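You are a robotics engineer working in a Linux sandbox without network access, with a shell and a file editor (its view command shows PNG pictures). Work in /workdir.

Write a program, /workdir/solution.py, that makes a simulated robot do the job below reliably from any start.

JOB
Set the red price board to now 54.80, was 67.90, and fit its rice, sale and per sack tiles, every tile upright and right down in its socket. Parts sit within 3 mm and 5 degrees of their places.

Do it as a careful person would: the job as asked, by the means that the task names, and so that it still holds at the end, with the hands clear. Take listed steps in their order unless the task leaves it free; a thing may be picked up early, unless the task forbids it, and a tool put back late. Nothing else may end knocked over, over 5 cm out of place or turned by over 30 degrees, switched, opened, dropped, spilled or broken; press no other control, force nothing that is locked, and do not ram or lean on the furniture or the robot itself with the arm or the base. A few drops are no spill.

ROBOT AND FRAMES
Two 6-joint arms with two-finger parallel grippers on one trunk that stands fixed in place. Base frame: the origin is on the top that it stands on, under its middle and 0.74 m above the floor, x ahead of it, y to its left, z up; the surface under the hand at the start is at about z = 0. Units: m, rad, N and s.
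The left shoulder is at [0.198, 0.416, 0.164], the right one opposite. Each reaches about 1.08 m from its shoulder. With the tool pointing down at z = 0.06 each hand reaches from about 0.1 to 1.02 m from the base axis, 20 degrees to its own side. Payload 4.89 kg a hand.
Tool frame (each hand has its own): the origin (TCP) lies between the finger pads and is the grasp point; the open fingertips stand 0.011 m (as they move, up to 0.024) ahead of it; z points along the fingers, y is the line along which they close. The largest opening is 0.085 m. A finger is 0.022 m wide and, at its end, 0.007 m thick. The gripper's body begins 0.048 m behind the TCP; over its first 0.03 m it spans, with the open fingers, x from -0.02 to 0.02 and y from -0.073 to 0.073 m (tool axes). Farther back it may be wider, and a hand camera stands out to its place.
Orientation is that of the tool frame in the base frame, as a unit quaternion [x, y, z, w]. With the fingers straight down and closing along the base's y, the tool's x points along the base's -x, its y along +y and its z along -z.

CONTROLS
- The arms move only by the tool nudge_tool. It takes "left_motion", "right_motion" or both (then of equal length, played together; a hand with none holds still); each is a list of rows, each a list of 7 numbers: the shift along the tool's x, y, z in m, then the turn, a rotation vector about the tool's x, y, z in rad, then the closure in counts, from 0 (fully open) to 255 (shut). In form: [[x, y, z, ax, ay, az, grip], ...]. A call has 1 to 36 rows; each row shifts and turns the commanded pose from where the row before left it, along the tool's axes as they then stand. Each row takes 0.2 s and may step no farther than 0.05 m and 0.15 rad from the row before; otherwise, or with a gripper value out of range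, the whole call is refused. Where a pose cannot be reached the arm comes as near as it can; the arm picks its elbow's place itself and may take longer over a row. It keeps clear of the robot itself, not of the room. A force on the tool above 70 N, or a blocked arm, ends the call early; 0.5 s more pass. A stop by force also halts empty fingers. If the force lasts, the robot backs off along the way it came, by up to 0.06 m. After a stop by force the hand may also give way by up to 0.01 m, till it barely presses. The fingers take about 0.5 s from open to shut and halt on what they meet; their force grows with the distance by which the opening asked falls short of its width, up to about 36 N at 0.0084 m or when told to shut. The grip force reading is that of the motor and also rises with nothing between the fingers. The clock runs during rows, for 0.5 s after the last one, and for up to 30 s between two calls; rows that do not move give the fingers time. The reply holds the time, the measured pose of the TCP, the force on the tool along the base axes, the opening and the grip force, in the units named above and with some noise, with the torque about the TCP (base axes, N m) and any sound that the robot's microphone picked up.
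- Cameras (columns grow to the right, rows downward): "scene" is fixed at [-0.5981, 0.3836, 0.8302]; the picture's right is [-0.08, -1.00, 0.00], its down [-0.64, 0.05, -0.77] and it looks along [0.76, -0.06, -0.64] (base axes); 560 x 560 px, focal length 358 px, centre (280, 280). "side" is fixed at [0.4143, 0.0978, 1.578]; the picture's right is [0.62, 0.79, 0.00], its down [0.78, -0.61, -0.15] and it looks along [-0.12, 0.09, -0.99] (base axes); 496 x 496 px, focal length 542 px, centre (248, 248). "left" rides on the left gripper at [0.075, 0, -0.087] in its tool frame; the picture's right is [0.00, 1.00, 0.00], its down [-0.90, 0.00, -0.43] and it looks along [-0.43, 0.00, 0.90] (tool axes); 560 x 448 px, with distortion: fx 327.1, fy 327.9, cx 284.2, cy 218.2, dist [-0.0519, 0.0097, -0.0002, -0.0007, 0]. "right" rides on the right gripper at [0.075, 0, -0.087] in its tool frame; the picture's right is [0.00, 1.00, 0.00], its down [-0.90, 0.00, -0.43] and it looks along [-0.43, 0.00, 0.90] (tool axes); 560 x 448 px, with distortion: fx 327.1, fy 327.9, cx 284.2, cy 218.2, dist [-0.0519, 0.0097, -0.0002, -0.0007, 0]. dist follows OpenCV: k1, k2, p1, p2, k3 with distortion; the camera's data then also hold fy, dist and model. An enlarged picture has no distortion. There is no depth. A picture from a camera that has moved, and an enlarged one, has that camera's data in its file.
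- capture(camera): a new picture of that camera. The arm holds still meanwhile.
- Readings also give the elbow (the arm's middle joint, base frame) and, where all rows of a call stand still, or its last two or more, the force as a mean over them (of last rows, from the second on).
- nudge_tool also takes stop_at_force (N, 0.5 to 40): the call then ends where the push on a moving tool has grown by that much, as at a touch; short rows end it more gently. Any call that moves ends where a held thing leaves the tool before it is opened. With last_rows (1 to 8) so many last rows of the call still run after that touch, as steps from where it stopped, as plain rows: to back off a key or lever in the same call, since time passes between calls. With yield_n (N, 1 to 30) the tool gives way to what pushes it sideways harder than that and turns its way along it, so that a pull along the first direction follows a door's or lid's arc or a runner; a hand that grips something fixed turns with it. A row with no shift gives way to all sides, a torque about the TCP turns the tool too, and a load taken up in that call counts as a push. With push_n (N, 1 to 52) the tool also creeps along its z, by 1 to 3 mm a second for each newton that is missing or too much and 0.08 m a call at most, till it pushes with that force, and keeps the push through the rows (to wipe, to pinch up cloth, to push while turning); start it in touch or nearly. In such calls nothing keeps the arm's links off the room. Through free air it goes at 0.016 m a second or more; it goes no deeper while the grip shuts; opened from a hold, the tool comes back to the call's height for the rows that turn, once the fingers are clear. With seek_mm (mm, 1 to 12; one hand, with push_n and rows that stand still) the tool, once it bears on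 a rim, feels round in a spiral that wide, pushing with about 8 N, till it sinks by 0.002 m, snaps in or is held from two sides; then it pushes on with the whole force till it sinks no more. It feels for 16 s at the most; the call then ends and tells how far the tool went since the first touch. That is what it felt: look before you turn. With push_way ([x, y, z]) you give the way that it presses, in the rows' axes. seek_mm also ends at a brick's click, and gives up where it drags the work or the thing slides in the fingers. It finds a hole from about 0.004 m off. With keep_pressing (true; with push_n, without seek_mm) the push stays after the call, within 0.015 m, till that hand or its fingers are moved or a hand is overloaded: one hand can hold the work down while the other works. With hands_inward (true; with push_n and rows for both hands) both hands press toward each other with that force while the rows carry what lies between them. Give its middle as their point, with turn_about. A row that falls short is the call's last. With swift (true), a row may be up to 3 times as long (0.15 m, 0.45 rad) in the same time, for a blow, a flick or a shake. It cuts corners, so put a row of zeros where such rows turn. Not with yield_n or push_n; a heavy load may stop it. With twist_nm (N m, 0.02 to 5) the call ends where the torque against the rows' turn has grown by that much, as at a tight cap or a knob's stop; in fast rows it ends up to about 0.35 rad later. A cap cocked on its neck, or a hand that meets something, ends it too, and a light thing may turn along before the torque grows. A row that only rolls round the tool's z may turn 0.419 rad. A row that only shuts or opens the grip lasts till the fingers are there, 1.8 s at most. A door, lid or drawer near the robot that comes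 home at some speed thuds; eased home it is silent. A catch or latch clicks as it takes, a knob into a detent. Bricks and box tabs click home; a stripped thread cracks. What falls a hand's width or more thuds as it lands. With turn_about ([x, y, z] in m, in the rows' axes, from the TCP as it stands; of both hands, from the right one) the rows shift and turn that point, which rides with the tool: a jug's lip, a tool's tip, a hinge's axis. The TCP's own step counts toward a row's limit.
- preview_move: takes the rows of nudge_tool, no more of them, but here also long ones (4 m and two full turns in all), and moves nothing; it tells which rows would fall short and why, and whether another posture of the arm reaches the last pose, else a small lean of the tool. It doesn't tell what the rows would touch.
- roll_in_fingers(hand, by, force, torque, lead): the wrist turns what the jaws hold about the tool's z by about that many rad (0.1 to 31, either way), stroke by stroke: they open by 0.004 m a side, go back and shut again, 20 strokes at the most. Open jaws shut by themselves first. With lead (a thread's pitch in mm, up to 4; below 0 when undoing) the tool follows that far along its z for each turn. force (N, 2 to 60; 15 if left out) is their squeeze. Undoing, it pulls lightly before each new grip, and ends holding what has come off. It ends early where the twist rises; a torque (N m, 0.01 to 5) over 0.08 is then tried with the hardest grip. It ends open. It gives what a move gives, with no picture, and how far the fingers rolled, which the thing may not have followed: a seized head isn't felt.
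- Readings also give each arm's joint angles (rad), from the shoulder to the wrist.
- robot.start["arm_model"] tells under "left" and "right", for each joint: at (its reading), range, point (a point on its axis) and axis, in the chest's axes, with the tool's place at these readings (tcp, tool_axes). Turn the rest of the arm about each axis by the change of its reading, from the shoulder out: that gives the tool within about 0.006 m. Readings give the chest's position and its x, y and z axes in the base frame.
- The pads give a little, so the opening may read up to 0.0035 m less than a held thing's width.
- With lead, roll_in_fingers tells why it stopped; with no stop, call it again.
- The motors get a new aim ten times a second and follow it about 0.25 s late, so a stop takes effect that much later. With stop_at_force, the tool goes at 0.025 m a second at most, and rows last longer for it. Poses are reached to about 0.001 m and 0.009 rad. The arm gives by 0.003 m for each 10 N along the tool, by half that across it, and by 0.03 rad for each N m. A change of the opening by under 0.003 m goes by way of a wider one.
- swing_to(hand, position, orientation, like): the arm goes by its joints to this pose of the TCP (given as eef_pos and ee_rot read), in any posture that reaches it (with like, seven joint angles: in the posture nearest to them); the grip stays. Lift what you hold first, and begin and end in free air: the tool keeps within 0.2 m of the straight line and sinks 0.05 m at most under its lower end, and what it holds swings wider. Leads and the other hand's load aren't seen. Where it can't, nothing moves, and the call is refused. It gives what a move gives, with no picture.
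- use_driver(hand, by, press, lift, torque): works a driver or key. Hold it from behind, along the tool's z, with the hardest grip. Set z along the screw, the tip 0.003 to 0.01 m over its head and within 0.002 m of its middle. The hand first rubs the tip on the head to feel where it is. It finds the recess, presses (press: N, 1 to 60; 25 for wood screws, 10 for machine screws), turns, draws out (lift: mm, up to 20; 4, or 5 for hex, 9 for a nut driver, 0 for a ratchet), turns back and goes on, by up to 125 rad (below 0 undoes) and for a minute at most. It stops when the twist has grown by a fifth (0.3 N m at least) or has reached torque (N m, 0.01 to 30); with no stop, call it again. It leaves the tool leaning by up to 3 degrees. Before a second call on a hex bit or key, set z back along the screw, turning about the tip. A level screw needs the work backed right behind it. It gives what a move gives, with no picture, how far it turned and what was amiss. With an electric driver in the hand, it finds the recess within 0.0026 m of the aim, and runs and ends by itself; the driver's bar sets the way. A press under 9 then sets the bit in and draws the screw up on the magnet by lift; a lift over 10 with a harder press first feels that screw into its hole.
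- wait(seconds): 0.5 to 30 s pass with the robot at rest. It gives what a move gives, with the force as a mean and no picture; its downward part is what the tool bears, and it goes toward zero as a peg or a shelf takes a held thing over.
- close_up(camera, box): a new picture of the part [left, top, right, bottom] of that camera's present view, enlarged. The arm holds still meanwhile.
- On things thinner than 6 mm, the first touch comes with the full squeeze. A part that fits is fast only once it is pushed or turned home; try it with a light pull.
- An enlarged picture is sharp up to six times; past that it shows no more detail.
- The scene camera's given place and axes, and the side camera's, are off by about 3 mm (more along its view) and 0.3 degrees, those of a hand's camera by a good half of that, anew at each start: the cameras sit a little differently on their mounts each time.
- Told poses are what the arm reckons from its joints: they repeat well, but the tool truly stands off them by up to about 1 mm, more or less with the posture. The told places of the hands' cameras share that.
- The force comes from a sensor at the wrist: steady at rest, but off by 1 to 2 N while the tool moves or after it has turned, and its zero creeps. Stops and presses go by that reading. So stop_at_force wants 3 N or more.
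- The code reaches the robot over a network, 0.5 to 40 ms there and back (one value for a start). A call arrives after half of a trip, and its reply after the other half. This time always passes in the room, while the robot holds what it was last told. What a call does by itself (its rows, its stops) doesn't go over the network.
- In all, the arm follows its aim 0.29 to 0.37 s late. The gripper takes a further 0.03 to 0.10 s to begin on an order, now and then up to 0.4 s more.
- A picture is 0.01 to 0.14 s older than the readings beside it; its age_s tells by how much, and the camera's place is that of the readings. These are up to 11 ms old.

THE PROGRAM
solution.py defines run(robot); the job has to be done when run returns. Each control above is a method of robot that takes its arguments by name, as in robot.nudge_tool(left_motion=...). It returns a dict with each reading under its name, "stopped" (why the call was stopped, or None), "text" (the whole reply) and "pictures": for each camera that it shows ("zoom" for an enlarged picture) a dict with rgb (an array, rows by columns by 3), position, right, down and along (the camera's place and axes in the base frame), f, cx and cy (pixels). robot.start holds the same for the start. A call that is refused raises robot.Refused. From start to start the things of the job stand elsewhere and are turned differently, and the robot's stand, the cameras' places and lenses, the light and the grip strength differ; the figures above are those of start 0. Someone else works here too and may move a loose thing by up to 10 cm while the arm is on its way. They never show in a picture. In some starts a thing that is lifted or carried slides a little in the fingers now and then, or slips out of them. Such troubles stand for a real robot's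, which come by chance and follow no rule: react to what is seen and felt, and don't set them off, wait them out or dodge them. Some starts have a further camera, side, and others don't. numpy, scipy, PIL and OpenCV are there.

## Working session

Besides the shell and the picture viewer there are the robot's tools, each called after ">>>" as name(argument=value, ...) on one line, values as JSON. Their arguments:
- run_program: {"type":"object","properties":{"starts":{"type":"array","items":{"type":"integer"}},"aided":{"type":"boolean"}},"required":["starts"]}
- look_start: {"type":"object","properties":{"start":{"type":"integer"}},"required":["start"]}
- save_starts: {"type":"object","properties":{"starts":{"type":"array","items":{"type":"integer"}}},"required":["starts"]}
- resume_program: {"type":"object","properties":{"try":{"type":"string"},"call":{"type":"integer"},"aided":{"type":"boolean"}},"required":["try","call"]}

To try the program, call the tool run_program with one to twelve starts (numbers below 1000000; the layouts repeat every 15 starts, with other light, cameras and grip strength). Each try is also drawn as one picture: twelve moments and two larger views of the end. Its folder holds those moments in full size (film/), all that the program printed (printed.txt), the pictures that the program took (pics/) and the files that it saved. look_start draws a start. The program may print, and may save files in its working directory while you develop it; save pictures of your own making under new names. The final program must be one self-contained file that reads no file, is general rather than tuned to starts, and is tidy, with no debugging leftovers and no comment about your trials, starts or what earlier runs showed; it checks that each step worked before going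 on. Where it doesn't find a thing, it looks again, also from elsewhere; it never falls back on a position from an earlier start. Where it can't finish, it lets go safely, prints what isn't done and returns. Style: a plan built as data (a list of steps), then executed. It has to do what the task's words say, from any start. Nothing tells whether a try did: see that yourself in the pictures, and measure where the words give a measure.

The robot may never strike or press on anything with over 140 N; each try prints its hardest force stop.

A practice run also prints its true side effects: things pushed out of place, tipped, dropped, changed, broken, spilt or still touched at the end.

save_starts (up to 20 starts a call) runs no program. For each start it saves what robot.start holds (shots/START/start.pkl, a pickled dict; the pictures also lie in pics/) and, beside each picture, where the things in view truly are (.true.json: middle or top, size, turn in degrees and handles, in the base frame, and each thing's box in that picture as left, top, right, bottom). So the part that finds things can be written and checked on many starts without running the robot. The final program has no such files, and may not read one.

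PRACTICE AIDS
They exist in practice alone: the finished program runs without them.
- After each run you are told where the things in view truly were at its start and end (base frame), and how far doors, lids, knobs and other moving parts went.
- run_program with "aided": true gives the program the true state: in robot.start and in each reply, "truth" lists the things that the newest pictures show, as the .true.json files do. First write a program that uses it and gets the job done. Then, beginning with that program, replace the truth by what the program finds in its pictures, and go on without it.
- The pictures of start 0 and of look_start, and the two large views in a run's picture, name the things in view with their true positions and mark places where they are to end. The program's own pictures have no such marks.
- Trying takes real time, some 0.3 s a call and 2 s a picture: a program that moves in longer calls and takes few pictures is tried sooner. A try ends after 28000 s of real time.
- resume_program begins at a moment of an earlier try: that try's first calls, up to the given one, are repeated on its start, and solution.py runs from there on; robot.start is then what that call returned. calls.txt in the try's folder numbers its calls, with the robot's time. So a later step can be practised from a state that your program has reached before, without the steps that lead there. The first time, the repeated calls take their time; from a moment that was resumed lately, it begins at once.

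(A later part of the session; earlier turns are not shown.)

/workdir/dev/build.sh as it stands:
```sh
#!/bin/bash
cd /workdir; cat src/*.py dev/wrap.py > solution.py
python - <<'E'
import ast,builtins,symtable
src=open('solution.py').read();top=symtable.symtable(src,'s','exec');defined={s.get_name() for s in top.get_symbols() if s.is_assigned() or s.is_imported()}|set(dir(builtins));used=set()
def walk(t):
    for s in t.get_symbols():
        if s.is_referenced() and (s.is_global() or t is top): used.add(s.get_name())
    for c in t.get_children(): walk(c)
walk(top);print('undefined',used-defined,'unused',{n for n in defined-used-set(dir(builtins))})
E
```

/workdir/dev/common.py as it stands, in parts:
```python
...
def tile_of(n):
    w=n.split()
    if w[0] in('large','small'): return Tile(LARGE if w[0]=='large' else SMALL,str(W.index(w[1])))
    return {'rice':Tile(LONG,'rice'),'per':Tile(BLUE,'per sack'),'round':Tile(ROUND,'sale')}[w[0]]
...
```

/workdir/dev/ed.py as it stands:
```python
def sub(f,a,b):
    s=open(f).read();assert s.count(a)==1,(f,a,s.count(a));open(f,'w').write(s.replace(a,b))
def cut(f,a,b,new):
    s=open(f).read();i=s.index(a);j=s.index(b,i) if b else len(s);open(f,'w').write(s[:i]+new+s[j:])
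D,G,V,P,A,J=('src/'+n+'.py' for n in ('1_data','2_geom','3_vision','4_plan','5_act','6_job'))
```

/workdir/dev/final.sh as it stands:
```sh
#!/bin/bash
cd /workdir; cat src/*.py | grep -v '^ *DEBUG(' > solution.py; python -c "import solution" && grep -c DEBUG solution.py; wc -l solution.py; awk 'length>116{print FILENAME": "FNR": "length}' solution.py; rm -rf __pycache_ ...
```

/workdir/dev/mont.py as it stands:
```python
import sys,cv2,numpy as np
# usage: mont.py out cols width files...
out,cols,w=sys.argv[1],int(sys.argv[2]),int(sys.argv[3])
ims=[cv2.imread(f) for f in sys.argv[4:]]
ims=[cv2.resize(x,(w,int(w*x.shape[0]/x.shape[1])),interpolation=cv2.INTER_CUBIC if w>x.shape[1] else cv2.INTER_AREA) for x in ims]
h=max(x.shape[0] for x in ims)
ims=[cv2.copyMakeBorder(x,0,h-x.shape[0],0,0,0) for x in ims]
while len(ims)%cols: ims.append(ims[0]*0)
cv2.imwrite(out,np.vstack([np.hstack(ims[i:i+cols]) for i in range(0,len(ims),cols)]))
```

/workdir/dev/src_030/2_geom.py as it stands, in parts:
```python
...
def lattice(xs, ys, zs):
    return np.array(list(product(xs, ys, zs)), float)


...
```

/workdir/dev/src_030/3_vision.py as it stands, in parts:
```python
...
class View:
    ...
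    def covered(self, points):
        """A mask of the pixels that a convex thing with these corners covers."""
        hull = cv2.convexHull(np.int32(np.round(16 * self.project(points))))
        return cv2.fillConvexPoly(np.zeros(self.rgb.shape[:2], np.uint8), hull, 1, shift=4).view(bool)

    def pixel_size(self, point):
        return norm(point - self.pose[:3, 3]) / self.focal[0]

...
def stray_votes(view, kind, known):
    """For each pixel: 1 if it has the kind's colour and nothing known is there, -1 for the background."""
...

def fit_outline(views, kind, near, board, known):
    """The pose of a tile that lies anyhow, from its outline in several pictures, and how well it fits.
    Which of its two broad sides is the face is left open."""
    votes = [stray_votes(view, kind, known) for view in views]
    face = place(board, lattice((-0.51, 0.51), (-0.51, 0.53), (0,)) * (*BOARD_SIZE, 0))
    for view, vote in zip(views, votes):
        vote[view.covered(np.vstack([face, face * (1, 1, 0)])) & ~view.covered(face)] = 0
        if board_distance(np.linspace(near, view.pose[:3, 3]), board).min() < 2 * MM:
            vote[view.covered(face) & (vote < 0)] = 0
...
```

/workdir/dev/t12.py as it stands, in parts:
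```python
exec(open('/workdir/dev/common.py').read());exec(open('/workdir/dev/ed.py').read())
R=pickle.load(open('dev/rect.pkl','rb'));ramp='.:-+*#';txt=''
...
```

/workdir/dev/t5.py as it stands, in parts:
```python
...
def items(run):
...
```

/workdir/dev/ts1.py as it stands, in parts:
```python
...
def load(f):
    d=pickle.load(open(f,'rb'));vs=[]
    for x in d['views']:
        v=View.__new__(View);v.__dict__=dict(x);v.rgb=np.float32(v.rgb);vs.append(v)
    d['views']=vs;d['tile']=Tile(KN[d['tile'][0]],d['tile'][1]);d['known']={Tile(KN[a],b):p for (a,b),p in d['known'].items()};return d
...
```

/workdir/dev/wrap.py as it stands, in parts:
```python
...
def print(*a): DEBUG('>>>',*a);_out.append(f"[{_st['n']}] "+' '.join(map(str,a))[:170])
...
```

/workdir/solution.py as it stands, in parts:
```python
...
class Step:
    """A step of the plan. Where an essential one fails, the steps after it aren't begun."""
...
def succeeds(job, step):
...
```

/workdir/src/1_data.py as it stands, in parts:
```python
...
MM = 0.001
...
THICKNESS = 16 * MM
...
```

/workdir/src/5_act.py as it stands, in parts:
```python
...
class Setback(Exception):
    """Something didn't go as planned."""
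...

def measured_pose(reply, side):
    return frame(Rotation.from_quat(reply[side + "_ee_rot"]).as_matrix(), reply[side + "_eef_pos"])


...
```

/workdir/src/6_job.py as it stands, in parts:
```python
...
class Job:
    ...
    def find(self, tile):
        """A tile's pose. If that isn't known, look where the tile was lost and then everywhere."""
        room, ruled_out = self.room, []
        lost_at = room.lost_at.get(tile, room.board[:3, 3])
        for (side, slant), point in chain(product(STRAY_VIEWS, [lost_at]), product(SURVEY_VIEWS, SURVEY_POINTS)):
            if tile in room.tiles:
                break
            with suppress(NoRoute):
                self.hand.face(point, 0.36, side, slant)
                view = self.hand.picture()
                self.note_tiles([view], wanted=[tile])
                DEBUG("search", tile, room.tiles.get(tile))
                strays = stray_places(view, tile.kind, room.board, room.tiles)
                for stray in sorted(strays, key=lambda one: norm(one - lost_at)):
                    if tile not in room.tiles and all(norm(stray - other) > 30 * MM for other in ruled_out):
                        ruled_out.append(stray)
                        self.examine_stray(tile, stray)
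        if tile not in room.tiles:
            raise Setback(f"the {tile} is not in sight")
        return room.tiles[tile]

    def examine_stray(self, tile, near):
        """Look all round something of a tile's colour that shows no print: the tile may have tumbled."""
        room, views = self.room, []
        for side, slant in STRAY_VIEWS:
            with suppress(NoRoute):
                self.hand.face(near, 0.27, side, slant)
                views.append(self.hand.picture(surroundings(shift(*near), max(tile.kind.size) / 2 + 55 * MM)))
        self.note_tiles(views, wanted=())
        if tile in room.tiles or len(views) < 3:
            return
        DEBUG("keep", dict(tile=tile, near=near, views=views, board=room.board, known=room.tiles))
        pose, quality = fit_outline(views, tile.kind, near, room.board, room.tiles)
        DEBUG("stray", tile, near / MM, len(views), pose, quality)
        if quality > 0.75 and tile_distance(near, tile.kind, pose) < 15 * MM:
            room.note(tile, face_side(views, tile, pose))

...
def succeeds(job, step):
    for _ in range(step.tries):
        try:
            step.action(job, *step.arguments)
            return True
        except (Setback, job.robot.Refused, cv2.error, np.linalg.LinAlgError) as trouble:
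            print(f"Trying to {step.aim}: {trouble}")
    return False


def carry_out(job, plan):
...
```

```bash
cd /workdir && dev/final.sh && grep -n "#" solution.py | grep -v "^[0-9]*: *[.:*+#-]*$" | grep -v -- "-----" | cut -c1-150; grep -n -i "start\b\|trial\|earlier\|truth\|open(" solution.py | cut -c1-120 | head -40; sed -n '/def grip_choices/,/def lay_down/p' solution.py; md5sum solution.py
```

```text
0
1807 solution.py
30:# The job and its parts
77:# Middle of each tile's socket on the board (mm), in the order of the job.
86:# Colours as they look once the picture is balanced on the table's.
98:# Strokes of the digits on a large tile (mm, from the digit's middle). The height of that middle and
99:# the corners of the line under it are in shares of the face.
117:# Lettering of the other tiles, centred on the face: size of a dot (mm) and the dots.
118:DOT_SHADES = ".:-+*#"
194:# Geometry
340:# Seeing
876:# The left arm's reach and the room it has
890:# The right arm's resting place and its side of the table.
894:# Capsules (end, end, radius) round the left arm's foot and base, the camera mast and the resting right
895:# arm, and the distance that the arm keeps from them and from its own links.
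1054:# Choosing routes, looks and grips
1057:# The tool's lean (degrees) and its offset from a tile's middle (shares of its length), the best first.
1315:# Moving the left hand
1355:            # The arm settles within half a millimetre of its aim; a stop moves the aim to the arm.
1441:# The steps of the job
1444:# Where the camera looks, and from which side and at which slant.
1450:# How far a tile may be off the pose that is expected: lying flat, and lying anyhow.
1454:# Where in its socket a tile is aimed, one place after another, as long as it comes down on the rim.
1755:# The plan
499:        middle = [(part.start + part.stop - 1) / 2 for part in box]
501:        extent = tuple(2 * (part.stop - part.start - 1) + side for part in box)
760:        trials = best + lattice(np.arange(-3, 4) * step, np.arange(-3, 4) * step, yaws * DEG)
761:        points = np.array([place(board_at(*trial), probes) for trial in trials])
764:        best = trials[score.argmax()]
844:                trial = above_table(pose @ moved_by(step))
845:                if (result := score(trial)) > best:
846:                    best, pose = result, trial
1066:def sweep(start, goal, extra_turns, ring):
1067:    """Poses from start to goal round the arm's foot, spinning about the vertical, by way of a ring."""
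1068:    ends = np.array([start[:3, 3], goal[:3, 3]]) - SHOULDER
1075:    change = goal @ inv(start)
1078:    tilt = step_between(start, turn(z=-spin) @ goal)[3:]
1079:    path = np.array([turn(z=share * spin) @ start @ turn(*share * tilt) for share in progress])
1091:def direct_routes(room, start, goal, gap, load):
1094:        return clear_steps(room, path, gap, load, (start, goal))[1].all()
1096:    if is_near(start, goal, 30 * MM, 20 * DEG) and is_clear([start, goal]):
1097:        yield [start, goal]
1099:        path = sweep(start, goal, extra_turns, ring)
1104:            trial = [shift(z=lift) @ pose for lift, pose in zip(lifts[blocked], path[blocked])]
1105:            blocked[blocked] = ~room.allows(trial, gap, 25 * MM, load, floor=CLUTTER_HEIGHT + 15 * MM)
1108:        path = [start, *(shift(z=lift) @ pose for lift, pose in zip(lifts, path)), goal]
1113:def searched_routes(room, start, goal, gap, load):
1121:        steps, fine = clear_steps(room, [branch[-1], target], gap, load, (start, goal))
1130:            if last == 1 or clear_steps(room, [path[0], path[last]], gap, load, (start, goal))[1].all():
1135:    trees = [[(joints(end), [end])] for end in (start, goal)]
1137:        attitude = turn(*random.normal(0, (0.2, 0.2, 0))) @ turn(z=random.normal(0, 1.5)) @ (start, goal)[first]
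1146:def routes(room, start, goal, gap, load=None):
1148:        yield from islice(direct_routes(room, start, goal, gap, load), 2)
1149:        yield from islice(searched_routes(room, start, goal, gap, load), 2)
1343:        self.aim = self.pose = measured_pose(robot.start, "left")
1344:        self.gap = self.asked_gap = robot.start["left_finger_gap"]
1346:        self.finder = View(robot.start["pictures"]["left"], self.mount, self.balance)
    def grip_choices(self, tile, pose):
        """Grips for a tile, each with the pose to lay it down at if it can't be seated with that grip."""
        failed = [grip for grip, at in self.failed_grips if is_near(at, pose, 5 * MM, 10 * DEG)]

        def promising(candidates):
            left = [grip for grip in usable(self.room, pose, candidates) if failed.count(grip) < 2]
            return sorted(left, key=failed.count)

        kind, seating = tile.kind, seating_grips(self.room, tile, self.refused[tile])
        if is_face_up(pose) and len(failed) < 3:
            yield from ((grip, None) for grip in promising(seating) if grip not in failed)
        for candidates in (carrying_grips(kind), righting_grips(kind), from_behind(carrying_grips(kind))):
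            yield from layings(self.room, kind, pose[:3, 3], promising(candidates)[:12], seating[:8])

    def drag(self, tile):
        """Draw a tile that lies too tight to be gripped a little way into the open."""
        hand, pose = self.hand, self.room.tiles[tile]
        for tool, way in islice(drags(self.room, tile, pose), 4):
            above, back = way_out(tool)
            with suppress(NoRoute):
                hand.travel([back], 1 * MM)
                if hand.can_follow(above, tool, shift(*way) @ tool):
                    self.room.lose(tile, shift(*way) @ pose)
                    hand.move(above, shift(z=8 * MM) @ tool, step=25 * MM)
                    hand.lower(shift(z=-3 * MM) @ tool, 1 * MM, 4.5)
                    hand.push(resampled([hand.aim, shift(*way) @ hand.aim], 3 * MM, 0.02), -UP, 5)
                    return hand.back_off()
        self.room.lose(tile, pose)
        raise Setback(f"there is no way to grip the {tile}")

    def pick(self, tile, grip):
        hand, expected = self.hand, self.room.tiles[tile]
        self.failed_grips.append((grip, expected))
        hand.travel([way_out(expected @ grip.hold)[1]], grip.opening)
        pose = self.examine(tile) if is_face_up(expected) else expected
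        tool = pose @ grip.hold
        above, back = way_out(tool)
        if not is_near(expected, pose, 12 * MM, 15 * DEG):
            raise Setback(f"the {tile} lies otherwise than it did")
        if not (usable(self.room, pose, [grip]) and hand.can_follow(back, above, tool)):
            raise Setback(f"there is no room for this grip on the {tile}")
        hand.move(above, step=25 * MM)
        if hand.lower(tool, 3 * MM, 6) and not is_near(hand.pose, tool, 3 * MM, 2 * DEG):
            raise Setback(f"the fingers met something beside the {tile}")
        hand.set_gap(grip.width - 12 * MM)
        self.room.lose(tile, pose)
        if not -4.5 * MM < hand.gap - grip.width < 2 * MM:
            hand.set_gap(grip.opening)
            hand.move(above, back)
            raise Setback(f"the fingers didn't close on the {tile}")
        self.failed_grips.clear()
        hand.tile, hand.grip, hand.hold = tile, grip, grip.hold
        hand.move(above, back, step=20 * MM)

    def lay_down(self, pose):
8280befbdcd4a8ef48ae6060ff5361e5  solution.py
```

>>> run_program(starts=[146,147,148,149,150,151,152,153,154,155,156,157])

```text
start 146: the program ran to its end; ended at 544 s after 313 calls; force stops 0; side effects: none; picture: runs/032_start146/film.png
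truly, at the start (base frame, m): large five tile middle [0.305, 0.733, 0.009], turned -75.0 degrees; large four tile middle [0.428, 0.612, 0.009], turned -113.0 degrees; large eight tile middle [0.218, 0.612, 0.009], turned -151.0 degrees; large zero tile middle [0.363, 0.813, 0.009], turned 94.0 degrees; small six tile middle [0.362, 0.209, 0.009], turned -120.0 degrees; small seven tile middle [0.147, 0.232, 0.009], turned 107.0 degrees; small nine tile middle [0.152, -0.048, 0.009], turned 172.0 degrees; small zero tile middle [0.26, 0.132, 0.009], turned -155.0 degrees; rice name tile middle [0.562, 0.608, 0.008], turned -52.0 degrees; per sack tile middle [0.375, 0.074, 0.008], turned -43.0 degrees; round sale tile middle [0.479, 0.23, 0.008], turned 0.0 degrees; long tongue middle [0.37, -0.045, 0.006], turned -90.0 degrees; large three tile middle [0.21, 0.78, 0.009], turned -100.0 degrees; small two tile middle [0.275, 0.055, 0.009], turned -65.0 degrees; short tongue middle [0.365, -0.13, 0.006], turned -90.0 degrees; large six tile middle [0.21, 0.695, 0.009], turned -102.0 degrees
truly, at the end (base frame, m): large five tile middle [0.289, 0.47, 0.061], turned -90.0 degrees; large four tile middle [0.289, 0.414, 0.061], turned -90.0 degrees; large eight tile middle [0.289, 0.348, 0.061], turned -90.0 degrees; large zero tile middle [0.289, 0.292, 0.061], turned -90.0 degrees; small six tile middle [0.221, 0.476, 0.036], turned -90.0 degrees; small seven tile middle [0.221, 0.432, 0.036], turned -90.0 degrees; small nine tile middle [0.221, 0.378, 0.036], turned -90.0 degrees; small zero tile middle [0.221, 0.334, 0.036], turned -90.0 degrees; rice name tile middle [0.358, 0.455, 0.085], turned -90.0 degrees; per sack tile middle [0.221, 0.289, 0.035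], turned -90.0 degrees; round sale tile middle [0.358, 0.305, 0.085], turned -90.0 degrees; large three tile middle [0.21, 0.78, 0.009], turned -100.0 degrees; large six tile middle [0.21, 0.695, 0.009], turned -102.0 degrees; slipper sign middle [0.22, -0.535, 0.018], turned -84.0 degrees
The board reads now 54.80, was 67.90, and all its tiles are in.

start 147: the program ran to its end; ended at 497 s after 293 calls; force stops 0; side effects: none; picture: runs/032_start147/film.png
truly, at the start (base frame, m): large five tile middle [0.335, 0.723, 0.009], turned -93.0 degrees; large four tile middle [0.314, 0.607, 0.009], turned 23.0 degrees; large eight tile middle [0.195, 0.605, 0.009], turned -107.0 degrees; large zero tile middle [0.364, 0.815, 0.009], turned 107.0 degrees; small six tile middle [0.175, 0.204, 0.009], turned -95.0 degrees; small seven tile middle [0.11, 0.217, 0.009], turned -90.0 degrees; small nine tile middle [0.173, 0.033, 0.009], turned 89.0 degrees; small zero tile middle [0.139, 0.121, 0.009], turned 166.0 degrees; rice name tile middle [0.436, 0.724, 0.008], turned 89.0 degrees; per sack tile middle [0.337, 0.083, 0.008], turned 20.0 degrees; round sale tile middle [0.371, 0.19, 0.008], turned -4.0 degrees; long tongue middle [0.37, -0.045, 0.006], turned -90.0 degrees; small two tile middle [0.275, 0.055, 0.009], turned -65.0 degrees; short tongue middle [0.365, -0.13, 0.006], turned -90.0 degrees; small one tile middle [0.275, 0.2, 0.009], turned -98.0 degrees; large three tile middle [0.21, 0.78, 0.009], turned -100.0 degrees
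truly, at the end (base frame, m): large five tile middle [0.289, 0.47, 0.061], turned -90.0 degrees; large four tile middle [0.289, 0.414, 0.061], turned -90.0 degrees; large eight tile middle [0.289, 0.348, 0.061], turned -90.0 degrees; large zero tile middle [0.289, 0.292, 0.061], turned -90.0 degrees; small six tile middle [0.221, 0.476, 0.036], turned -90.0 degrees; small seven tile middle [0.221, 0.432, 0.036], turned -90.0 degrees; small nine tile middle [0.221, 0.378, 0.036], turned -90.0 degrees; small zero tile middle [0.221, 0.334, 0.036], turned -90.0 degrees; rice name tile middle [0.358, 0.455, 0.085], turned -90.0 degrees; per sack tile middle [0.221, 0.289, 0.035], turned -90.0 degrees; round sale tile middle [0.358, 0.305, 0.085], turned -90.0 degrees; large three tile middle [0.21, 0.78, 0.009], turned -100.0 degrees; large six tile middle [0.21, 0.695, 0.009], turned -102.0 degrees
Trying to fit the small '0' tile: there is no room for this grip on the small '0' tile
The board reads now 54.80, was 67.90, and all its tiles are in.

start 148: the program ran to its end; ended at 484 s after 273 calls; force stops 0; side effects: none; picture: runs/032_start148/film.png
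truly, at the start (base frame, m): large five tile middle [0.366, 0.729, 0.009], turned -149.0 degrees; large four tile middle [0.342, 0.605, 0.009], turned 72.0 degrees; large eight tile middle [0.173, 0.611, 0.009], turned -41.0 degrees; large zero tile middle [0.386, 0.812, 0.009], turned -126.0 degrees; small six tile middle [0.347, 0.177, 0.009], turned -98.0 degrees; small seven tile middle [0.123, 0.263, 0.009], turned -122.0 degrees; small nine tile middle [0.016, 0.095, 0.009], turned 163.0 degrees; small zero tile middle [0.202, 0.196, 0.009], turned 136.0 degrees; rice name tile middle [0.498, 0.692, 0.008], turned 140.0 degrees; per sack tile middle [0.444, 0.068, 0.008], turned 71.0 degrees; round sale tile middle [0.417, 0.196, 0.008], turned 119.0 degrees; long tongue middle [0.37, -0.045, 0.006], turned -90.0 degrees; short tongue middle [0.365, -0.13, 0.006], turned -90.0 degrees; small two tile middle [0.275, 0.055, 0.009], turned -65.0 degrees; large three tile middle [0.21, 0.78, 0.009], turned -100.0 degrees; small one tile middle [0.275, 0.2, 0.009], turned -98.0 degrees
truly, at the end (base frame, m): large five tile middle [0.289, 0.47, 0.061], turned -90.0 degrees; large four tile middle [0.289, 0.414, 0.061], turned -90.0 degrees; large eight tile middle [0.289, 0.348, 0.061], turned -90.0 degrees; large zero tile middle [0.289, 0.292, 0.061], turned -90.0 degrees; small six tile middle [0.221, 0.476, 0.036], turned -90.0 degrees; small seven tile middle [0.221, 0.432, 0.036], turned -90.0 degrees; small nine tile middle [0.221, 0.378, 0.036], turned -90.0 degrees; small zero tile middle [0.221, 0.334, 0.036], turned -90.0 degrees; rice name tile middle [0.358, 0.455, 0.085], turned -90.0 degrees; per sack tile middle [0.221, 0.289, 0.035],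 turned -90.0 degrees; round sale tile middle [0.358, 0.305, 0.085], turned -90.0 degrees; large three tile middle [0.21, 0.78, 0.009], turned -100.0 degrees; large six tile middle [0.21, 0.695, 0.009], turned -102.0 degrees
The board reads now 54.80, was 67.90, and all its tiles are in.

start 149: the program ran to its end; ended at 511 s after 291 calls; force stops 0; side effects: none; picture: runs/032_start149/film.png
truly, at the start (base frame, m): large five tile middle [0.368, 0.78, 0.009], turned 92.0 degrees; large four tile middle [0.351, 0.688, 0.009], turned -113.0 degrees; large eight tile middle [0.132, 0.713, 0.009], turned 38.0 degrees; large zero tile middle [0.303, 0.868, 0.009], turned -110.0 degrees; small six tile middle [0.201, 0.312, 0.009], turned -140.0 degrees; small seven tile middle [0.123, 0.304, 0.009], turned -128.0 degrees; small nine tile middle [0.118, 0.215, 0.009], turned 166.0 degrees; small zero tile middle [0.239, 0.216, 0.009], turned 38.0 degrees; rice name tile middle [0.464, 0.753, 0.008], turned 89.0 degrees; per sack tile middle [0.338, 0.307, 0.008], turned -82.0 degrees; round sale tile middle [0.395, 0.279, 0.008], turned -6.0 degrees; large three tile middle [0.21, 0.88, 0.009], turned -100.0 degrees; large six tile middle [0.21, 0.795, 0.009], turned -102.0 degrees; long tongue middle [0.37, 0.055, 0.006], turned -90.0 degrees; short tongue middle [0.365, -0.03, 0.006], turned -90.0 degrees; small two tile middle [0.275, 0.155, 0.009], turned -65.0 degrees
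truly, at the end (base frame, m): large five tile middle [0.289, 0.57, 0.061], turned -90.0 degrees; large four tile middle [0.289, 0.514, 0.061], turned -90.0 degrees; large eight tile middle [0.289, 0.448, 0.061], turned -90.0 degrees; large zero tile middle [0.289, 0.392, 0.061], turned -90.0 degrees; small six tile middle [0.221, 0.576, 0.036], turned -90.0 degrees; small seven tile middle [0.221, 0.532, 0.036], turned -90.0 degrees; small nine tile middle [0.221, 0.478, 0.036], turned -90.0 degrees; small zero tile middle [0.221, 0.434, 0.036], turned -90.0 degrees; rice name tile middle [0.358, 0.555, 0.085], turned -90.0 degrees; per sack tile middle [0.221, 0.389, 0.035], turned -90.0 degrees; round sale tile middle [0.358, 0.405, 0.085], turned -90.0 degrees; large six tile middle [0.21, 0.795, 0.009], turned -102.0 degrees; large three tile middle [0.21, 0.88, 0.009], turned -100.0 degrees; price board middle [0.292, 0.5, 0.047], turned -90.0 degrees
The board reads now 54.80, was 67.90, and all its tiles are in.

start 150: the program ran to its end; ended at 11607 s after 6076 calls; force stops 0; side effects: none; picture: runs/032_start150/film.png
truly, at the start (base frame, m): large five tile middle [0.397, 0.712, 0.009], turned -98.0 degrees; large four tile middle [0.4, 0.615, 0.009], turned 9.0 degrees; large eight tile middle [0.297, 0.664, 0.009], turned 44.0 degrees; large zero tile middle [0.338, 0.798, 0.009], turned 150.0 degrees; small six tile middle [0.352, 0.185, 0.009], turned -113.0 degrees; small seven tile middle [-0.018, 0.258, 0.009], turned 171.0 degrees; small nine tile middle [0.146, 0.009, 0.009], turned 31.0 degrees; small zero tile middle [0.117, 0.272, 0.009], turned -42.0 degrees; rice name tile middle [0.511, 0.589,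 0.008], turned 65.0 degrees; per sack tile middle [0.453, 0.086, 0.008], turned 172.0 degrees; round sale tile middle [0.471, 0.213, 0.008], turned 65.0 degrees; long tongue middle [0.37, -0.045, 0.006], turned -90.0 degrees; small two tile middle [0.275, 0.055, 0.009], turned -65.0 degrees; small one tile middle [0.275, 0.2, 0.009], turned -98.0 degrees; short tongue middle [0.365, -0.13, 0.006], turned -90.0 degrees; clamp knob middle [0.22, -0.09, 0.014], turned -90.0 degrees
truly, at the end (base frame, m): large five tile middle [0.289, 0.47, 0.061], turned -90.0 degrees; large four tile middle [0.289, 0.414, 0.061], turned -90.0 degrees; large eight tile middle [0.289, 0.348, 0.061], turned -90.0 degrees; large zero tile middle [0.289, 0.292, 0.061], turned -90.0 degrees; small six tile middle [0.221, 0.476, 0.036], turned -90.0 degrees; small seven tile middle [0.221, 0.432, 0.036], turned -90.0 degrees; small nine tile middle [0.221, 0.378, 0.036], turned -90.0 degrees; small zero tile middle [0.094, 0.365, 0.009], turned -38.0 degrees; rice name tile middle [0.358, 0.455, 0.085], turned -90.0 degrees; per sack tile middle [0.221, 0.289, 0.035], turned -90.0 degrees; round sale tile middle [0.358, 0.305, 0.085], turned -90.0 degrees; large three tile middle [0.21, 0.78, 0.009], turned -100.0 degrees; large six tile middle [0.21, 0.695, 0.009], turned -102.0 degrees; slipper sign middle [0.22, -0.535, 0.018], turned -84.0 degrees
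Trying to fit the small '0' tile: the fingers didn't close on the small '0' tile
Trying to fit the small '0' tile: the small '0' tile is not in sight
Trying to fit the small '0' tile: the small '0' tile is not in sight
Trying to fit the small '0' tile: the small '0' tile is not in sight
Trying to fit the small '0' tile: the small '0' tile is not in sight
Trying to fit the small '0' tile: the small '0' tile is not in sight
Trying to fit the small '0' tile: the small '0' tile is not in sight
Trying to fit the small '0' tile: the small '0' tile is not in sight
Trying to fit the long 'rice' tile: the long 'rice' tile slipped out of the fingers
Trying to fit the round 'sale' tile: the round 'sale' tile slipped out of the fingers
Trying to see that the board reads right: not in place: small '0' tile
Trying to fit the small '0' tile: the small '0' tile is not in sight
Trying to fit the small '0' tile: the small '0' tile is not in sight
Trying to fit the small '0' tile: the small '0' tile is not in sight
Trying to fit the small '0' tile: the small '0' tile is not in sight
Trying to fit the small '0' tile: the arm fell short
Trying to fit the small '0' tile: the small '0' tile is not in sight
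Trying to fit the small '0' tile: the small '0' tile is not in sight
Trying to fit the small '0' tile: the arm fell short
Trying to see that the board reads right: not in place: small '0' tile
Not done: fit the small '0' tile
Not done: see that the board reads right

start 151: the program ran to its end; ended at 507 s after 293 calls; force stops 0; side effects: none; picture: runs/032_start151/film.png
truly, at the start (base frame, m): large five tile middle [0.425, 0.63, 0.009], turned -64.0 degrees; large four tile middle [0.33, 0.632, 0.009], turned -62.0 degrees; large eight tile middle [0.229, 0.6, 0.009], turned 141.0 degrees; large zero tile middle [0.311, 0.795, 0.009], turned 177.0 degrees; small six tile middle [0.232, 0.144, 0.009], turned -81.0 degrees; small seven tile middle [0.14, 0.295, 0.009], turned -50.0 degrees; small nine tile middle [0.1, 0.145, 0.009], turned -145.0 degrees; small zero tile middle [0.049, 0.239, 0.009], turned 143.0 degrees; rice name tile middle [0.525, 0.732, 0.008], turned -70.0 degrees; per sack tile middle [0.354, 0.152, 0.008], turned -44.0 degrees; round sale tile middle [0.434, 0.178, 0.008], turned -180.0 degrees; long tongue middle [0.37, -0.045, 0.006], turned -90.0 degrees; small two tile middle [0.275, 0.055, 0.009], turned -65.0 degrees; small one tile middle [0.275, 0.2, 0.009], turned -98.0 degrees; short tongue middle [0.365, -0.13, 0.006], turned -90.0 degrees; clamp knob middle [0.22, -0.09, 0.014], turned -90.0 degrees
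truly, at the end (base frame, m): large five tile middle [0.289, 0.47, 0.061], turned -90.0 degrees; large four tile middle [0.289, 0.414, 0.061], turned -90.0 degrees; large eight tile middle [0.289, 0.348, 0.061], turned -90.0 degrees; large zero tile middle [0.289, 0.292, 0.061], turned -90.0 degrees; small six tile middle [0.221, 0.476, 0.036], turned -90.0 degrees; small seven tile middle [0.221, 0.432, 0.036], turned -90.0 degrees; small nine tile middle [0.221, 0.378, 0.036], turned -90.0 degrees; small zero tile middle [0.221, 0.334, 0.036], turned -90.0 degrees; rice name tile middle [0.358, 0.455, 0.085], turned -90.0 degrees; per sack tile middle [0.221, 0.289, 0.035], turned -90.0 degrees; round sale tile middle [0.358, 0.305, 0.085], turned -90.0 degrees; large three tile middle [0.21, 0.78, 0.009], turned -100.0 degrees; large six tile middle [0.21, 0.695, 0.009], turned -102.0 degrees
The board reads now 54.80, was 67.90, and all its tiles are in.

start 152: the program ran to its end; ended at 468 s after 272 calls; force stops 0; side effects: none; picture: runs/032_start152/film.png
truly, at the start (base frame, m): large five tile middle [0.313, 0.8, 0.009], turned -72.0 degrees; large four tile middle [0.3, 0.701, 0.009], turned -124.0 degrees; large eight tile middle [0.122, 0.687, 0.009], turned 6.0 degrees; large zero tile middle [0.328, 0.91, 0.009], turned 71.0 degrees; small six tile middle [0.262, 0.209, 0.009], turned -85.0 degrees; small seven tile middle [0.104, 0.264, 0.009], turned 161.0 degrees; small nine tile middle [0.202, 0.193, 0.009], turned -109.0 degrees; small zero tile middle [0.159, 0.311, 0.009], turned -17.0 degrees; rice name tile middle [0.443, 0.762, 0.008], turned 139.0 degrees; per sack tile middle [0.335, 0.248, 0.008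], turned 131.0 degrees; round sale tile middle [0.434, 0.299, 0.008], turned -156.0 degrees; large three tile middle [0.21, 0.88, 0.009], turned -100.0 degrees; large six tile middle [0.21, 0.795, 0.009], turned -102.0 degrees; long tongue middle [0.37, 0.055, 0.006], turned -90.0 degrees; short tongue middle [0.365, -0.03, 0.006], turned -90.0 degrees; stand post middle [0.455, -0.211, 0.009], turned -180.0 degrees
truly, at the end (base frame, m): large five tile middle [0.289, 0.57, 0.061], turned -90.0 degrees; large four tile middle [0.289, 0.514, 0.061], turned -90.0 degrees; large eight tile middle [0.289, 0.448, 0.061], turned -90.0 degrees; large zero tile middle [0.289, 0.392, 0.061], turned -90.0 degrees; small six tile middle [0.221, 0.576, 0.036], turned -90.0 degrees; small seven tile middle [0.221, 0.532, 0.036], turned -90.0 degrees; small nine tile middle [0.221, 0.478, 0.036], turned -90.0 degrees; small zero tile middle [0.221, 0.434, 0.036], turned -90.0 degrees; rice name tile middle [0.358, 0.555, 0.085], turned -90.0 degrees; per sack tile middle [0.221, 0.389, 0.035], turned -90.0 degrees; round sale tile middle [0.358, 0.405, 0.085], turned -90.0 degrees; large six tile middle [0.21, 0.795, 0.009], turned -102.0 degrees; large three tile middle [0.21, 0.88, 0.009], turned -100.0 degrees; price board middle [0.292, 0.5, 0.047], turned -90.0 degrees
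The board reads now 54.80, was 67.90, and all its tiles are in.

start 153: the program ran to its end; ended at 434 s after 254 calls; force stops 0; side effects: none; picture: runs/032_start153/film.png
truly, at the start (base frame, m): large five tile middle [0.343, 0.825, 0.009], turned -66.0 degrees; large four tile middle [0.347, 0.73, 0.009], turned -109.0 degrees; large eight tile middle [0.178, 0.726, 0.009], turned -1.0 degrees; large zero tile middle [0.355, 0.911, 0.009], turned 28.0 degrees; small six tile middle [0.37, 0.3, 0.009], turned -165.0 degrees; small seven tile middle [0.111, 0.294, 0.009], turned 144.0 degrees; small nine tile middle [0.183, 0.125, 0.009], turned -178.0 degrees; small zero tile middle [0.258, 0.219, 0.009], turned -137.0 degrees; rice name tile middle [0.508, 0.827, 0.008], turned -175.0 degrees; per sack tile middle [0.458, 0.266, 0.008], turned -6.0 degrees; round sale tile middle [0.452, 0.376, 0.008], turned 116.0 degrees; price board middle [0.292, 0.5, 0.047], turned -90.0 degrees; long tongue middle [0.37, 0.055, 0.006], turned -90.0 degrees; short tongue middle [0.365, -0.03, 0.006], turned -90.0 degrees; small two tile middle [0.275, 0.155, 0.009], turned -65.0 degrees; clamp knob middle [0.22, 0.01, 0.014], turned -90.0 degrees
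truly, at the end (base frame, m): large five tile middle [0.289, 0.57, 0.061], turned -90.0 degrees; large four tile middle [0.289, 0.514, 0.061], turned -90.0 degrees; large eight tile middle [0.289, 0.448, 0.061], turned -90.0 degrees; large zero tile middle [0.289, 0.392, 0.061], turned -90.0 degrees; small six tile middle [0.221, 0.576, 0.036], turned -90.0 degrees; small seven tile middle [0.221, 0.532, 0.036], turned -90.0 degrees; small nine tile middle [0.221, 0.478, 0.036], turned -90.0 degrees; small zero tile middle [0.221, 0.434, 0.036], turned -90.0 degrees; rice name tile middle [0.358, 0.555, 0.085], turned -90.0 degrees; per sack tile middle [0.221, 0.389, 0.035], turned -90.0 degrees; round sale tile middle [0.358, 0.405, 0.085], turned -90.0 degrees; large six tile middle [0.21, 0.795, 0.009], turned -102.0 degrees; large three tile middle [0.21, 0.88, 0.009], turned -100.0 degrees; price board middle [0.292, 0.5, 0.047], turned -90.0 degrees; slipper sign middle [0.22, -0.435, 0.018], turned -84.0 degrees
The board reads now 54.80, was 67.90, and all its tiles are in.

start 154: the program ran to its end; ended at 499 s after 299 calls; force stops 0; side effects: none; picture: runs/032_start154/film.png
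truly, at the start (base frame, m): large five tile middle [0.321, 0.78, 0.009], turned -55.0 degrees; large four tile middle [0.283, 0.7, 0.009], turned -175.0 degrees; large eight tile middle [0.136, 0.642, 0.009], turned -92.0 degrees; large zero tile middle [0.426, 0.757, 0.009], turned -92.0 degrees; small six tile middle [0.261, 0.236, 0.009], turned -69.0 degrees; small seven tile middle [0.078, 0.288, 0.009], turned 76.0 degrees; small nine tile middle [0.15, 0.111, 0.009], turned -40.0 degrees; small zero tile middle [0.156, 0.307, 0.009], turned -42.0 degrees; rice name tile middle [0.496, 0.681, 0.008], turned 177.0 degrees; per sack tile middle [0.499, 0.312, 0.008], turned -122.0 degrees; round sale tile middle [0.38, 0.299, 0.008], turned -45.0 degrees; large three tile middle [0.21, 0.88, 0.009], turned -100.0 degrees; large six tile middle [0.21, 0.795, 0.009], turned -102.0 degrees; long tongue middle [0.37, 0.055, 0.006], turned -90.0 degrees; short tongue middle [0.365, -0.03, 0.006], turned -90.0 degrees; clamp knob middle [0.22, 0.01, 0.014], turned -90.0 degrees
truly, at the end (base frame, m): large five tile middle [0.289, 0.57, 0.061], turned -90.0 degrees; large four tile middle [0.289, 0.514, 0.061], turned -90.0 degrees; large eight tile middle [0.289, 0.448, 0.061], turned -90.0 degrees; large zero tile middle [0.289, 0.392, 0.061], turned -90.0 degrees; small six tile middle [0.221, 0.576, 0.036], turned -90.0 degrees; small seven tile middle [0.221, 0.532, 0.036], turned -90.0 degrees; small nine tile middle [0.221, 0.478, 0.036], turned -90.0 degrees; small zero tile middle [0.221, 0.434, 0.036], turned -90.0 degrees; rice name tile middle [0.358, 0.555, 0.085], turned -90.0 degrees; per sack tile middle [0.221, 0.389, 0.035], turned -90.0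 degrees; round sale tile middle [0.358, 0.405, 0.085], turned -90.0 degrees; large six tile middle [0.21, 0.795, 0.009], turned -102.0 degrees; large three tile middle [0.21, 0.88, 0.009], turned -100.0 degrees; price board middle [0.292, 0.5, 0.047], turned -90.0 degrees
Trying to fit the long 'rice' tile: the fingers didn't close on the long 'rice' tile
The board reads now 54.80, was 67.90, and all its tiles are in.

start 155: the program ran to its end; ended at 535 s after 319 calls; force stops 0; side effects: none; picture: runs/032_start155/film.png
truly, at the start (base frame, m): large five tile middle [0.281, 0.8, 0.009], turned -6.0 degrees; large four tile middle [0.297, 0.699, 0.009], turned -110.0 degrees; large eight tile middle [0.144, 0.683, 0.009], turned -156.0 degrees; large zero tile middle [0.427, 0.894, 0.009], turned -122.0 degrees; small six tile middle [0.387, 0.292, 0.009], turned -100.0 degrees; small seven tile middle [0.059, 0.263, 0.009], turned 69.0 degrees; small nine tile middle [0.237, 0.097, 0.009], turned -73.0 degrees; small zero tile middle [0.174, 0.271, 0.009], turned 148.0 degrees; rice name tile middle [0.403, 0.73, 0.008], turned 56.0 degrees; per sack tile middle [0.305, 0.245, 0.008], turned -89.0 degrees; round sale tile middle [0.473, 0.3, 0.008], turned -79.0 degrees; price board middle [0.292, 0.5, 0.047], turned -90.0 degrees; long tongue middle [0.37, 0.055, 0.006], turned -90.0 degrees; short tongue middle [0.365, -0.03, 0.006], turned -90.0 degrees; clamp knob middle [0.22, 0.01, 0.014], turned -90.0 degrees; small two tile middle [0.275, 0.155, 0.009], turned -65.0 degrees
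truly, at the end (base frame, m): large five tile middle [0.289, 0.57, 0.061], turned -90.0 degrees; large four tile middle [0.289, 0.514, 0.061], turned -90.0 degrees; large eight tile middle [0.289, 0.448, 0.061], turned -90.0 degrees; large zero tile middle [0.289, 0.392, 0.061], turned -90.0 degrees; small six tile middle [0.221, 0.576, 0.036], turned -90.0 degrees; small seven tile middle [0.221, 0.532, 0.036], turned -90.0 degrees; small nine tile middle [0.221, 0.478, 0.036], turned -90.0 degrees; small zero tile middle [0.221, 0.434, 0.036], turned -90.0 degrees; rice name tile middle [0.358, 0.555, 0.085], turned -90.0 degrees; per sack tile middle [0.221, 0.389, 0.035], turned -90.0 degrees; round sale tile middle [0.358, 0.405, 0.085], turned -90.0 degrees; large six tile middle [0.21, 0.795, 0.009], turned -102.0 degrees; large three tile middle [0.21, 0.88, 0.009], turned -100.0 degrees; price board middle [0.292, 0.5, 0.047], turned -90.0 degrees
Trying to fit the small '6' tile: the small '6' tile slipped out of the fingers
Trying to fit the long 'rice' tile: the fingers didn't close on the long 'rice' tile
The board reads now 54.80, was 67.90, and all its tiles are in.

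start 156: the program ran to its end; ended at 615 s after 335 calls; force stops 0; side effects: none; picture: runs/032_start156/film.png
truly, at the start (base frame, m): large five tile middle [0.303, 0.72, 0.009], turned 149.0 degrees; large four tile middle [0.342, 0.595, 0.009], turned 15.0 degrees; large eight tile middle [0.157, 0.623, 0.009], turned -175.0 degrees; large zero tile middle [0.321, 0.817, 0.009], turned -167.0 degrees; small six tile middle [0.356, 0.18, 0.009], turned -70.0 degrees; small seven tile middle [0.133, 0.278, 0.009], turned 22.0 degrees; small nine tile middle [0.101, 0.088, 0.009], turned 132.0 degrees; small zero tile middle [0.166, 0.163, 0.009], turned 89.0 degrees; rice name tile middle [0.442, 0.637, 0.008], turned 111.0 degrees; per sack tile middle [0.441, 0.168, 0.008], turned -171.0 degrees; round sale tile middle [0.507, 0.349, 0.008], turned -21.0 degrees; long tongue middle [0.37, -0.045, 0.006], turned -90.0 degrees; small two tile middle [0.275, 0.055, 0.009], turned -65.0 degrees; short tongue middle [0.365, -0.13, 0.006], turned -90.0 degrees; small one tile middle [0.275, 0.2, 0.009], turned -98.0 degrees; clamp knob middle [0.22, -0.09, 0.014], turned -90.0 degrees
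truly, at the end (base frame, m): large five tile middle [0.289, 0.47, 0.061], turned -90.0 degrees; large four tile middle [0.289, 0.414, 0.061], turned -90.0 degrees; large eight tile middle [0.289, 0.348, 0.061], turned -90.0 degrees; large zero tile middle [0.289, 0.292, 0.061], turned -90.0 degrees; small six tile middle [0.221, 0.476, 0.036], turned -90.0 degrees; small seven tile middle [0.221, 0.432, 0.036], turned -90.0 degrees; small nine tile middle [0.221, 0.378, 0.036], turned -90.0 degrees; small zero tile middle [0.221, 0.334, 0.036], turned -90.0 degrees; rice name tile middle [0.358, 0.455, 0.085], turned -90.0 degrees; per sack tile middle [0.221, 0.289, 0.035], turned -90.0 degrees; round sale tile middle [0.358, 0.305, 0.085], turned -90.0 degrees; large three tile middle [0.21, 0.78, 0.009], turned -100.0 degrees; large six tile middle [0.21, 0.695, 0.009], turned -102.0 degrees
The board reads now 54.80, was 67.90, and all its tiles are in.

start 157: the program ran to its end; ended at 501 s after 291 calls; force stops 0; side effects: none; picture: runs/032_start157/film.png
truly, at the start (base frame, m): large five tile middle [0.362, 0.786, 0.009], turned -45.0 degrees; large four tile middle [0.335, 0.692, 0.009], turned -97.0 degrees; large eight tile middle [0.218, 0.703, 0.009], turned -7.0 degrees; large zero tile middle [0.361, 0.941, 0.009], turned -82.0 degrees; small six tile middle [0.368, 0.314, 0.009], turned -88.0 degrees; small seven tile middle [0.179, 0.27, 0.009], turned -139.0 degrees; small nine tile middle [0.136, 0.137, 0.009], turned -87.0 degrees; small zero tile middle [0.138, 0.199, 0.009], turned -56.0 degrees; rice name tile middle [0.527, 0.815, 0.008], turned -53.0 degrees; per sack tile middle [0.437, 0.193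, 0.008], turned -161.0 degrees; round sale tile middle [0.464, 0.296, 0.008], turned 143.0 degrees; large three tile middle [0.21, 0.88, 0.009], turned -100.0 degrees; long tongue middle [0.37, 0.055, 0.006], turned -90.0 degrees; large six tile middle [0.21, 0.795, 0.009], turned -102.0 degrees; short tongue middle [0.365, -0.03, 0.006], turned -90.0 degrees; small two tile middle [0.275, 0.155, 0.009], turned -65.0 degrees
truly, at the end (base frame, m): large five tile middle [0.289, 0.57, 0.061], turned -90.0 degrees; large four tile middle [0.289, 0.514, 0.061], turned -90.0 degrees; large eight tile middle [0.289, 0.448, 0.061], turned -90.0 degrees; large zero tile middle [0.289, 0.392, 0.061], turned -90.0 degrees; small six tile middle [0.221, 0.576, 0.036], turned -90.0 degrees; small seven tile middle [0.221, 0.532, 0.036], turned -90.0 degrees; small nine tile middle [0.221, 0.478, 0.036], turned -90.0 degrees; small zero tile middle [0.221, 0.434, 0.036], turned -90.0 degrees; rice name tile middle [0.358, 0.555, 0.085], turned -90.0 degrees; per sack tile middle [0.221, 0.389, 0.035], turned -90.0 degrees; round sale tile middle [0.358, 0.405, 0.085], turned -90.0 degrees; large six tile middle [0.21, 0.795, 0.009], turned -102.0 degrees; large three tile middle [0.21, 0.88, 0.009], turned -100.0 degrees; price board middle [0.292, 0.5, 0.047], turned -90.0 degrees
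The board reads now 54.80, was 67.90, and all its tiles are in.
```

```bash
cd /workdir; cp solution.py dev/solution_032.py; cp -r src dev/src_032; ls runs/032_start150/pics | wc -l; du -sh runs; df -h . | tail -1; ls runs/032_start150/pics | grep png | sort -n | sed -n 38,75p | tr '\n' ' '
```

```text
3692
2.1G	runs
/dev/vda        252G  3.8G   78G   5% /
245_left.png 248_zoom.png 253_zoom.png 256_zoom.png 259_zoom.png 262_zoom.png 266_zoom.png 270_zoom.png 275_zoom.png 279_zoom.png 282_zoom.png 287_zoom.png 291_zoom.png 295_zoom.png 300_zoom.png 303_zoom.png 307_zoom.png 310_zoom.png 314_zoom.png 318_zoom.png 321_zoom.png 324_zoom.png 328_zoom.png 332_zoom.png 335_zoom.png 338_zoom.png 341_left.png 345_zoom.png 348_zoom.png 351_zoom.png 354_zoom.png 357_zoom.png 361_left.png 364_zoom.png 367_zoom.png 371_zoom.png 374_zoom.png 378_zoom.png 
```

```bash
cd /workdir && F=$(ls runs/032_start150/pics | grep left.png | sort -n | sed -n 7,12p | sed 's#^#runs/032_start150/pics/#'); echo $F; python dev/mont.py view/s2.png 4 350 $F runs/032_start150/pics/{253,256}_zoom.png
```

```text
runs/032_start150/pics/245_left.png runs/032_start150/pics/341_left.png runs/032_start150/pics/361_left.png runs/032_start150/pics/399_left.png runs/032_start150/pics/420_left.png runs/032_start150/pics/423_left.png
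```

View /workdir/view/s2.png

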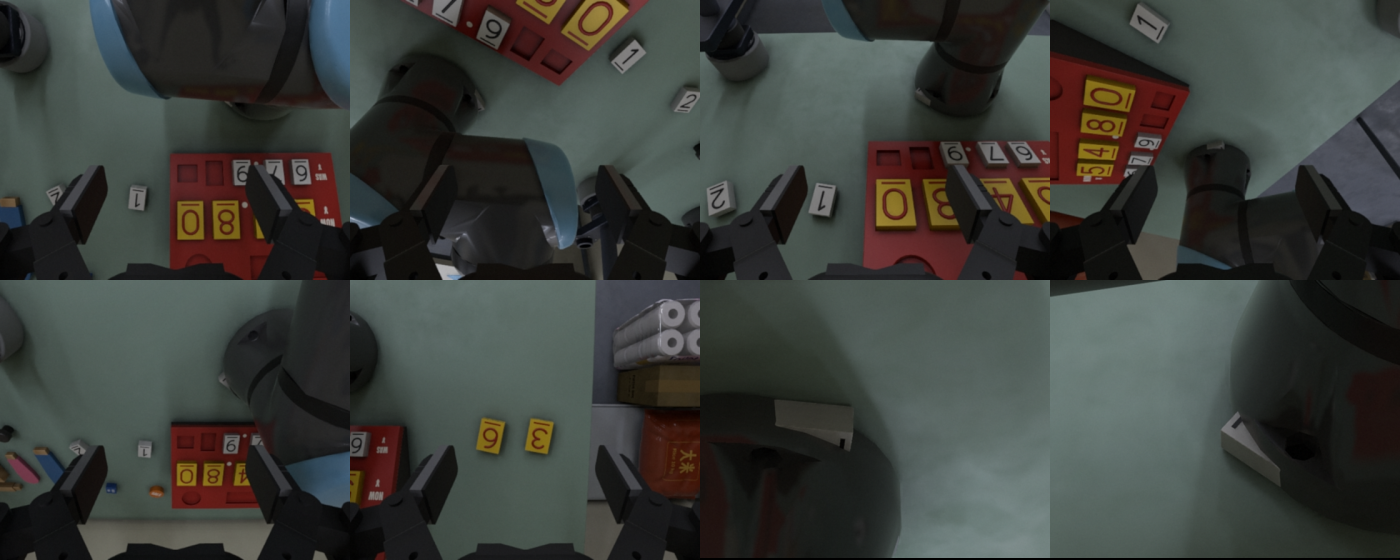

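```bash
cd /workdir && python - <<'E'
exec(open('dev/ed.py').read())
sub(A,'''def measured_pose(''','''class DeadEnd(Setback):
    """Everything that might help has been tried, so there is no use in trying again straight away."""


def measured_pose(''')
sub(J,'raise Setback(f"the {tile} is not in sight")','raise DeadEnd(f"the {tile} is not in sight")')
sub(J,'''            print(f"Trying to {step.aim}: {trouble}")
''','''            print(f"Trying to {step.aim}: {trouble}")
            if isinstance(trouble, DeadEnd):
                break
''')
sub(V,'''def fit_outline(''','''def is_vacant(view, kind, near, known):
    """Does a picture from above show the ground round a place, and too little colour there for a tile?"""
    votes = stray_votes(view, kind, known)[view.covered(near + lattice(*[(-25 * MM, 25 * MM)] * 2, (0,)))]
    coloured = np.sum(ndimage.binary_opening(votes > 0, iterations=3)) * view.pixel_size(near) ** 2
    return np.sum(votes < 0) > 0.4 * votes.size and coloured < 0.3 * min(kind.size) * THICKNESS


def fit_outline(''')
sub(V,"np.sum(ndimage.binary_opening(votes > 0, iterations=3))","np.sum(votes > 0)")
sub(J,'''max(tile.kind.size) / 2 + 55 * MM)))
''','''max(tile.kind.size) / 2 + 55 * MM)))
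                if slant == 0 and is_vacant(views[-1], tile.kind, near, room.tiles):
                    return
''')
E
dev/build.sh; python - <<'E'
__name__='x'
exec(open('/workdir/dev/ts1.py').read())
from collections import Counter
C=Counter()
for f in sorted(glob.glob('runs/*/stray*.pkl')):
    d=load(f);t=d['tile']
    tr=[x['centre'] for n,x in d['truth'].items() if 'tile' in n and tile_of(n)==t]
    real=bool(tr) and norm(np.array(tr[0])-d['near'])<.035
    v=is_vacant(d['views'][0],t.kind,d['near'],d['known']);C[real,bool(v)]+=1
    if real and v: print(f)
print(C)
E
```

```text
undefined set() unused {'_tb'}
Counter({(np.True_, False): 24, (np.False_, False): 19, (np.False_, True): 5})
```

```bash
cd /workdir && python - <<'E'
__name__='x'
exec(open('/workdir/dev/ts1.py').read())
R={True:[],False:[]}
for f in sorted(glob.glob('runs/*/stray*.pkl')):
    d=load(f);t=d['tile'];near=d['near'];view=d['views'][0]
    tr=[x['centre'] for n,x in d['truth'].items() if 'tile' in n and tile_of(n)==t]
    real=bool(bool(tr) and norm(np.array(tr[0])-d['near'])<.035)
    votes = stray_votes(view, t.kind, d['known'])[view.covered(near + lattice(*[(-25 * MM, 25 * MM)] * 2, (0,)))]
    R[real].append((np.sum(votes>0)*view.pixel_size(near)**2/min(t.kind.size)/THICKNESS,np.mean(votes<0)))
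for k in R: print(k);print(np.array(sorted(R[k])).T)
E
```

```text
True
[[1.24 1.35 1.35 1.41 1.57 1.57 1.58 1.62 1.82 1.88 2.05 2.15 2.27 2.27 2.42 2.45 2.48 2.54 2.7  2.87 2.9  3.27 3.29 3.46]
 [0.62 0.71 0.75 0.71 0.58 0.37 0.45 0.35 0.51 0.66 0.47 0.61 0.34 0.09 0.25 0.32 0.3  0.38 0.42 0.48 0.4  0.06 0.06 0.09]]
False
[[0.   0.17 0.2  0.25 0.29 0.43 0.6  0.66 0.66 0.66 0.83 1.24 1.26 1.33 1.66 1.8  1.82 2.07 2.35 2.43 2.65 2.73 2.76 2.81]
 [1.   0.92 0.93 0.85 0.86 0.86 0.89 0.74 0.88 0.68 0.68 0.45 0.5  0.57 0.68 0.63 0.6  0.59 0.43 0.44 0.5  0.46 0.45 0.45]]
```

```bash
cd /workdir && python - <<'E'
exec(open('dev/ed.py').read())
cut(V,"def is_vacant(","def fit_outline(","")
sub(J,'''                if slant == 0 and is_vacant(views[-1], tile.kind, near, room.tiles):
                    return
''','')
E
dev/build.sh; dev/final.sh; diff dev/solution_032.py solution.py; md5sum solution.py; python - <<'E'
import importlib.util,types
spec=importlib.util.spec_from_file_location('s','/workdir/solution.py');import sys;s=importlib.util.module_from_spec(spec);sys.modules['s']=s;sys.dont_write_bytecode=True;spec.loader.exec_module(s)
job=types.SimpleNamespace(robot=types.SimpleNamespace(Refused=KeyError))
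def a(j): raise s.DeadEnd('x')
def b(j): raise s.Setback('y')
print(s.succeeds(job,s.Step('a',a)),s.succeeds(job,s.Step('b',b)))
E
```

```text
undefined set() unused {'_tb'}
0
1813 solution.py
1328a1329,1332
> class DeadEnd(Setback):
>     """Everything that might help has been tried, so there is no use in trying again straight away."""
> 
> 
1553c1557
<             raise Setback(f"the {tile} is not in sight")
---
>             raise DeadEnd(f"the {tile} is not in sight")
1784a1789,1790
>             if isinstance(trouble, DeadEnd):
>                 break
132b6801b7909f23b3bea84014be35ed  solution.py
Trying to a: x
Trying to b: y
Trying to b: y
Trying to b: y
False False
```

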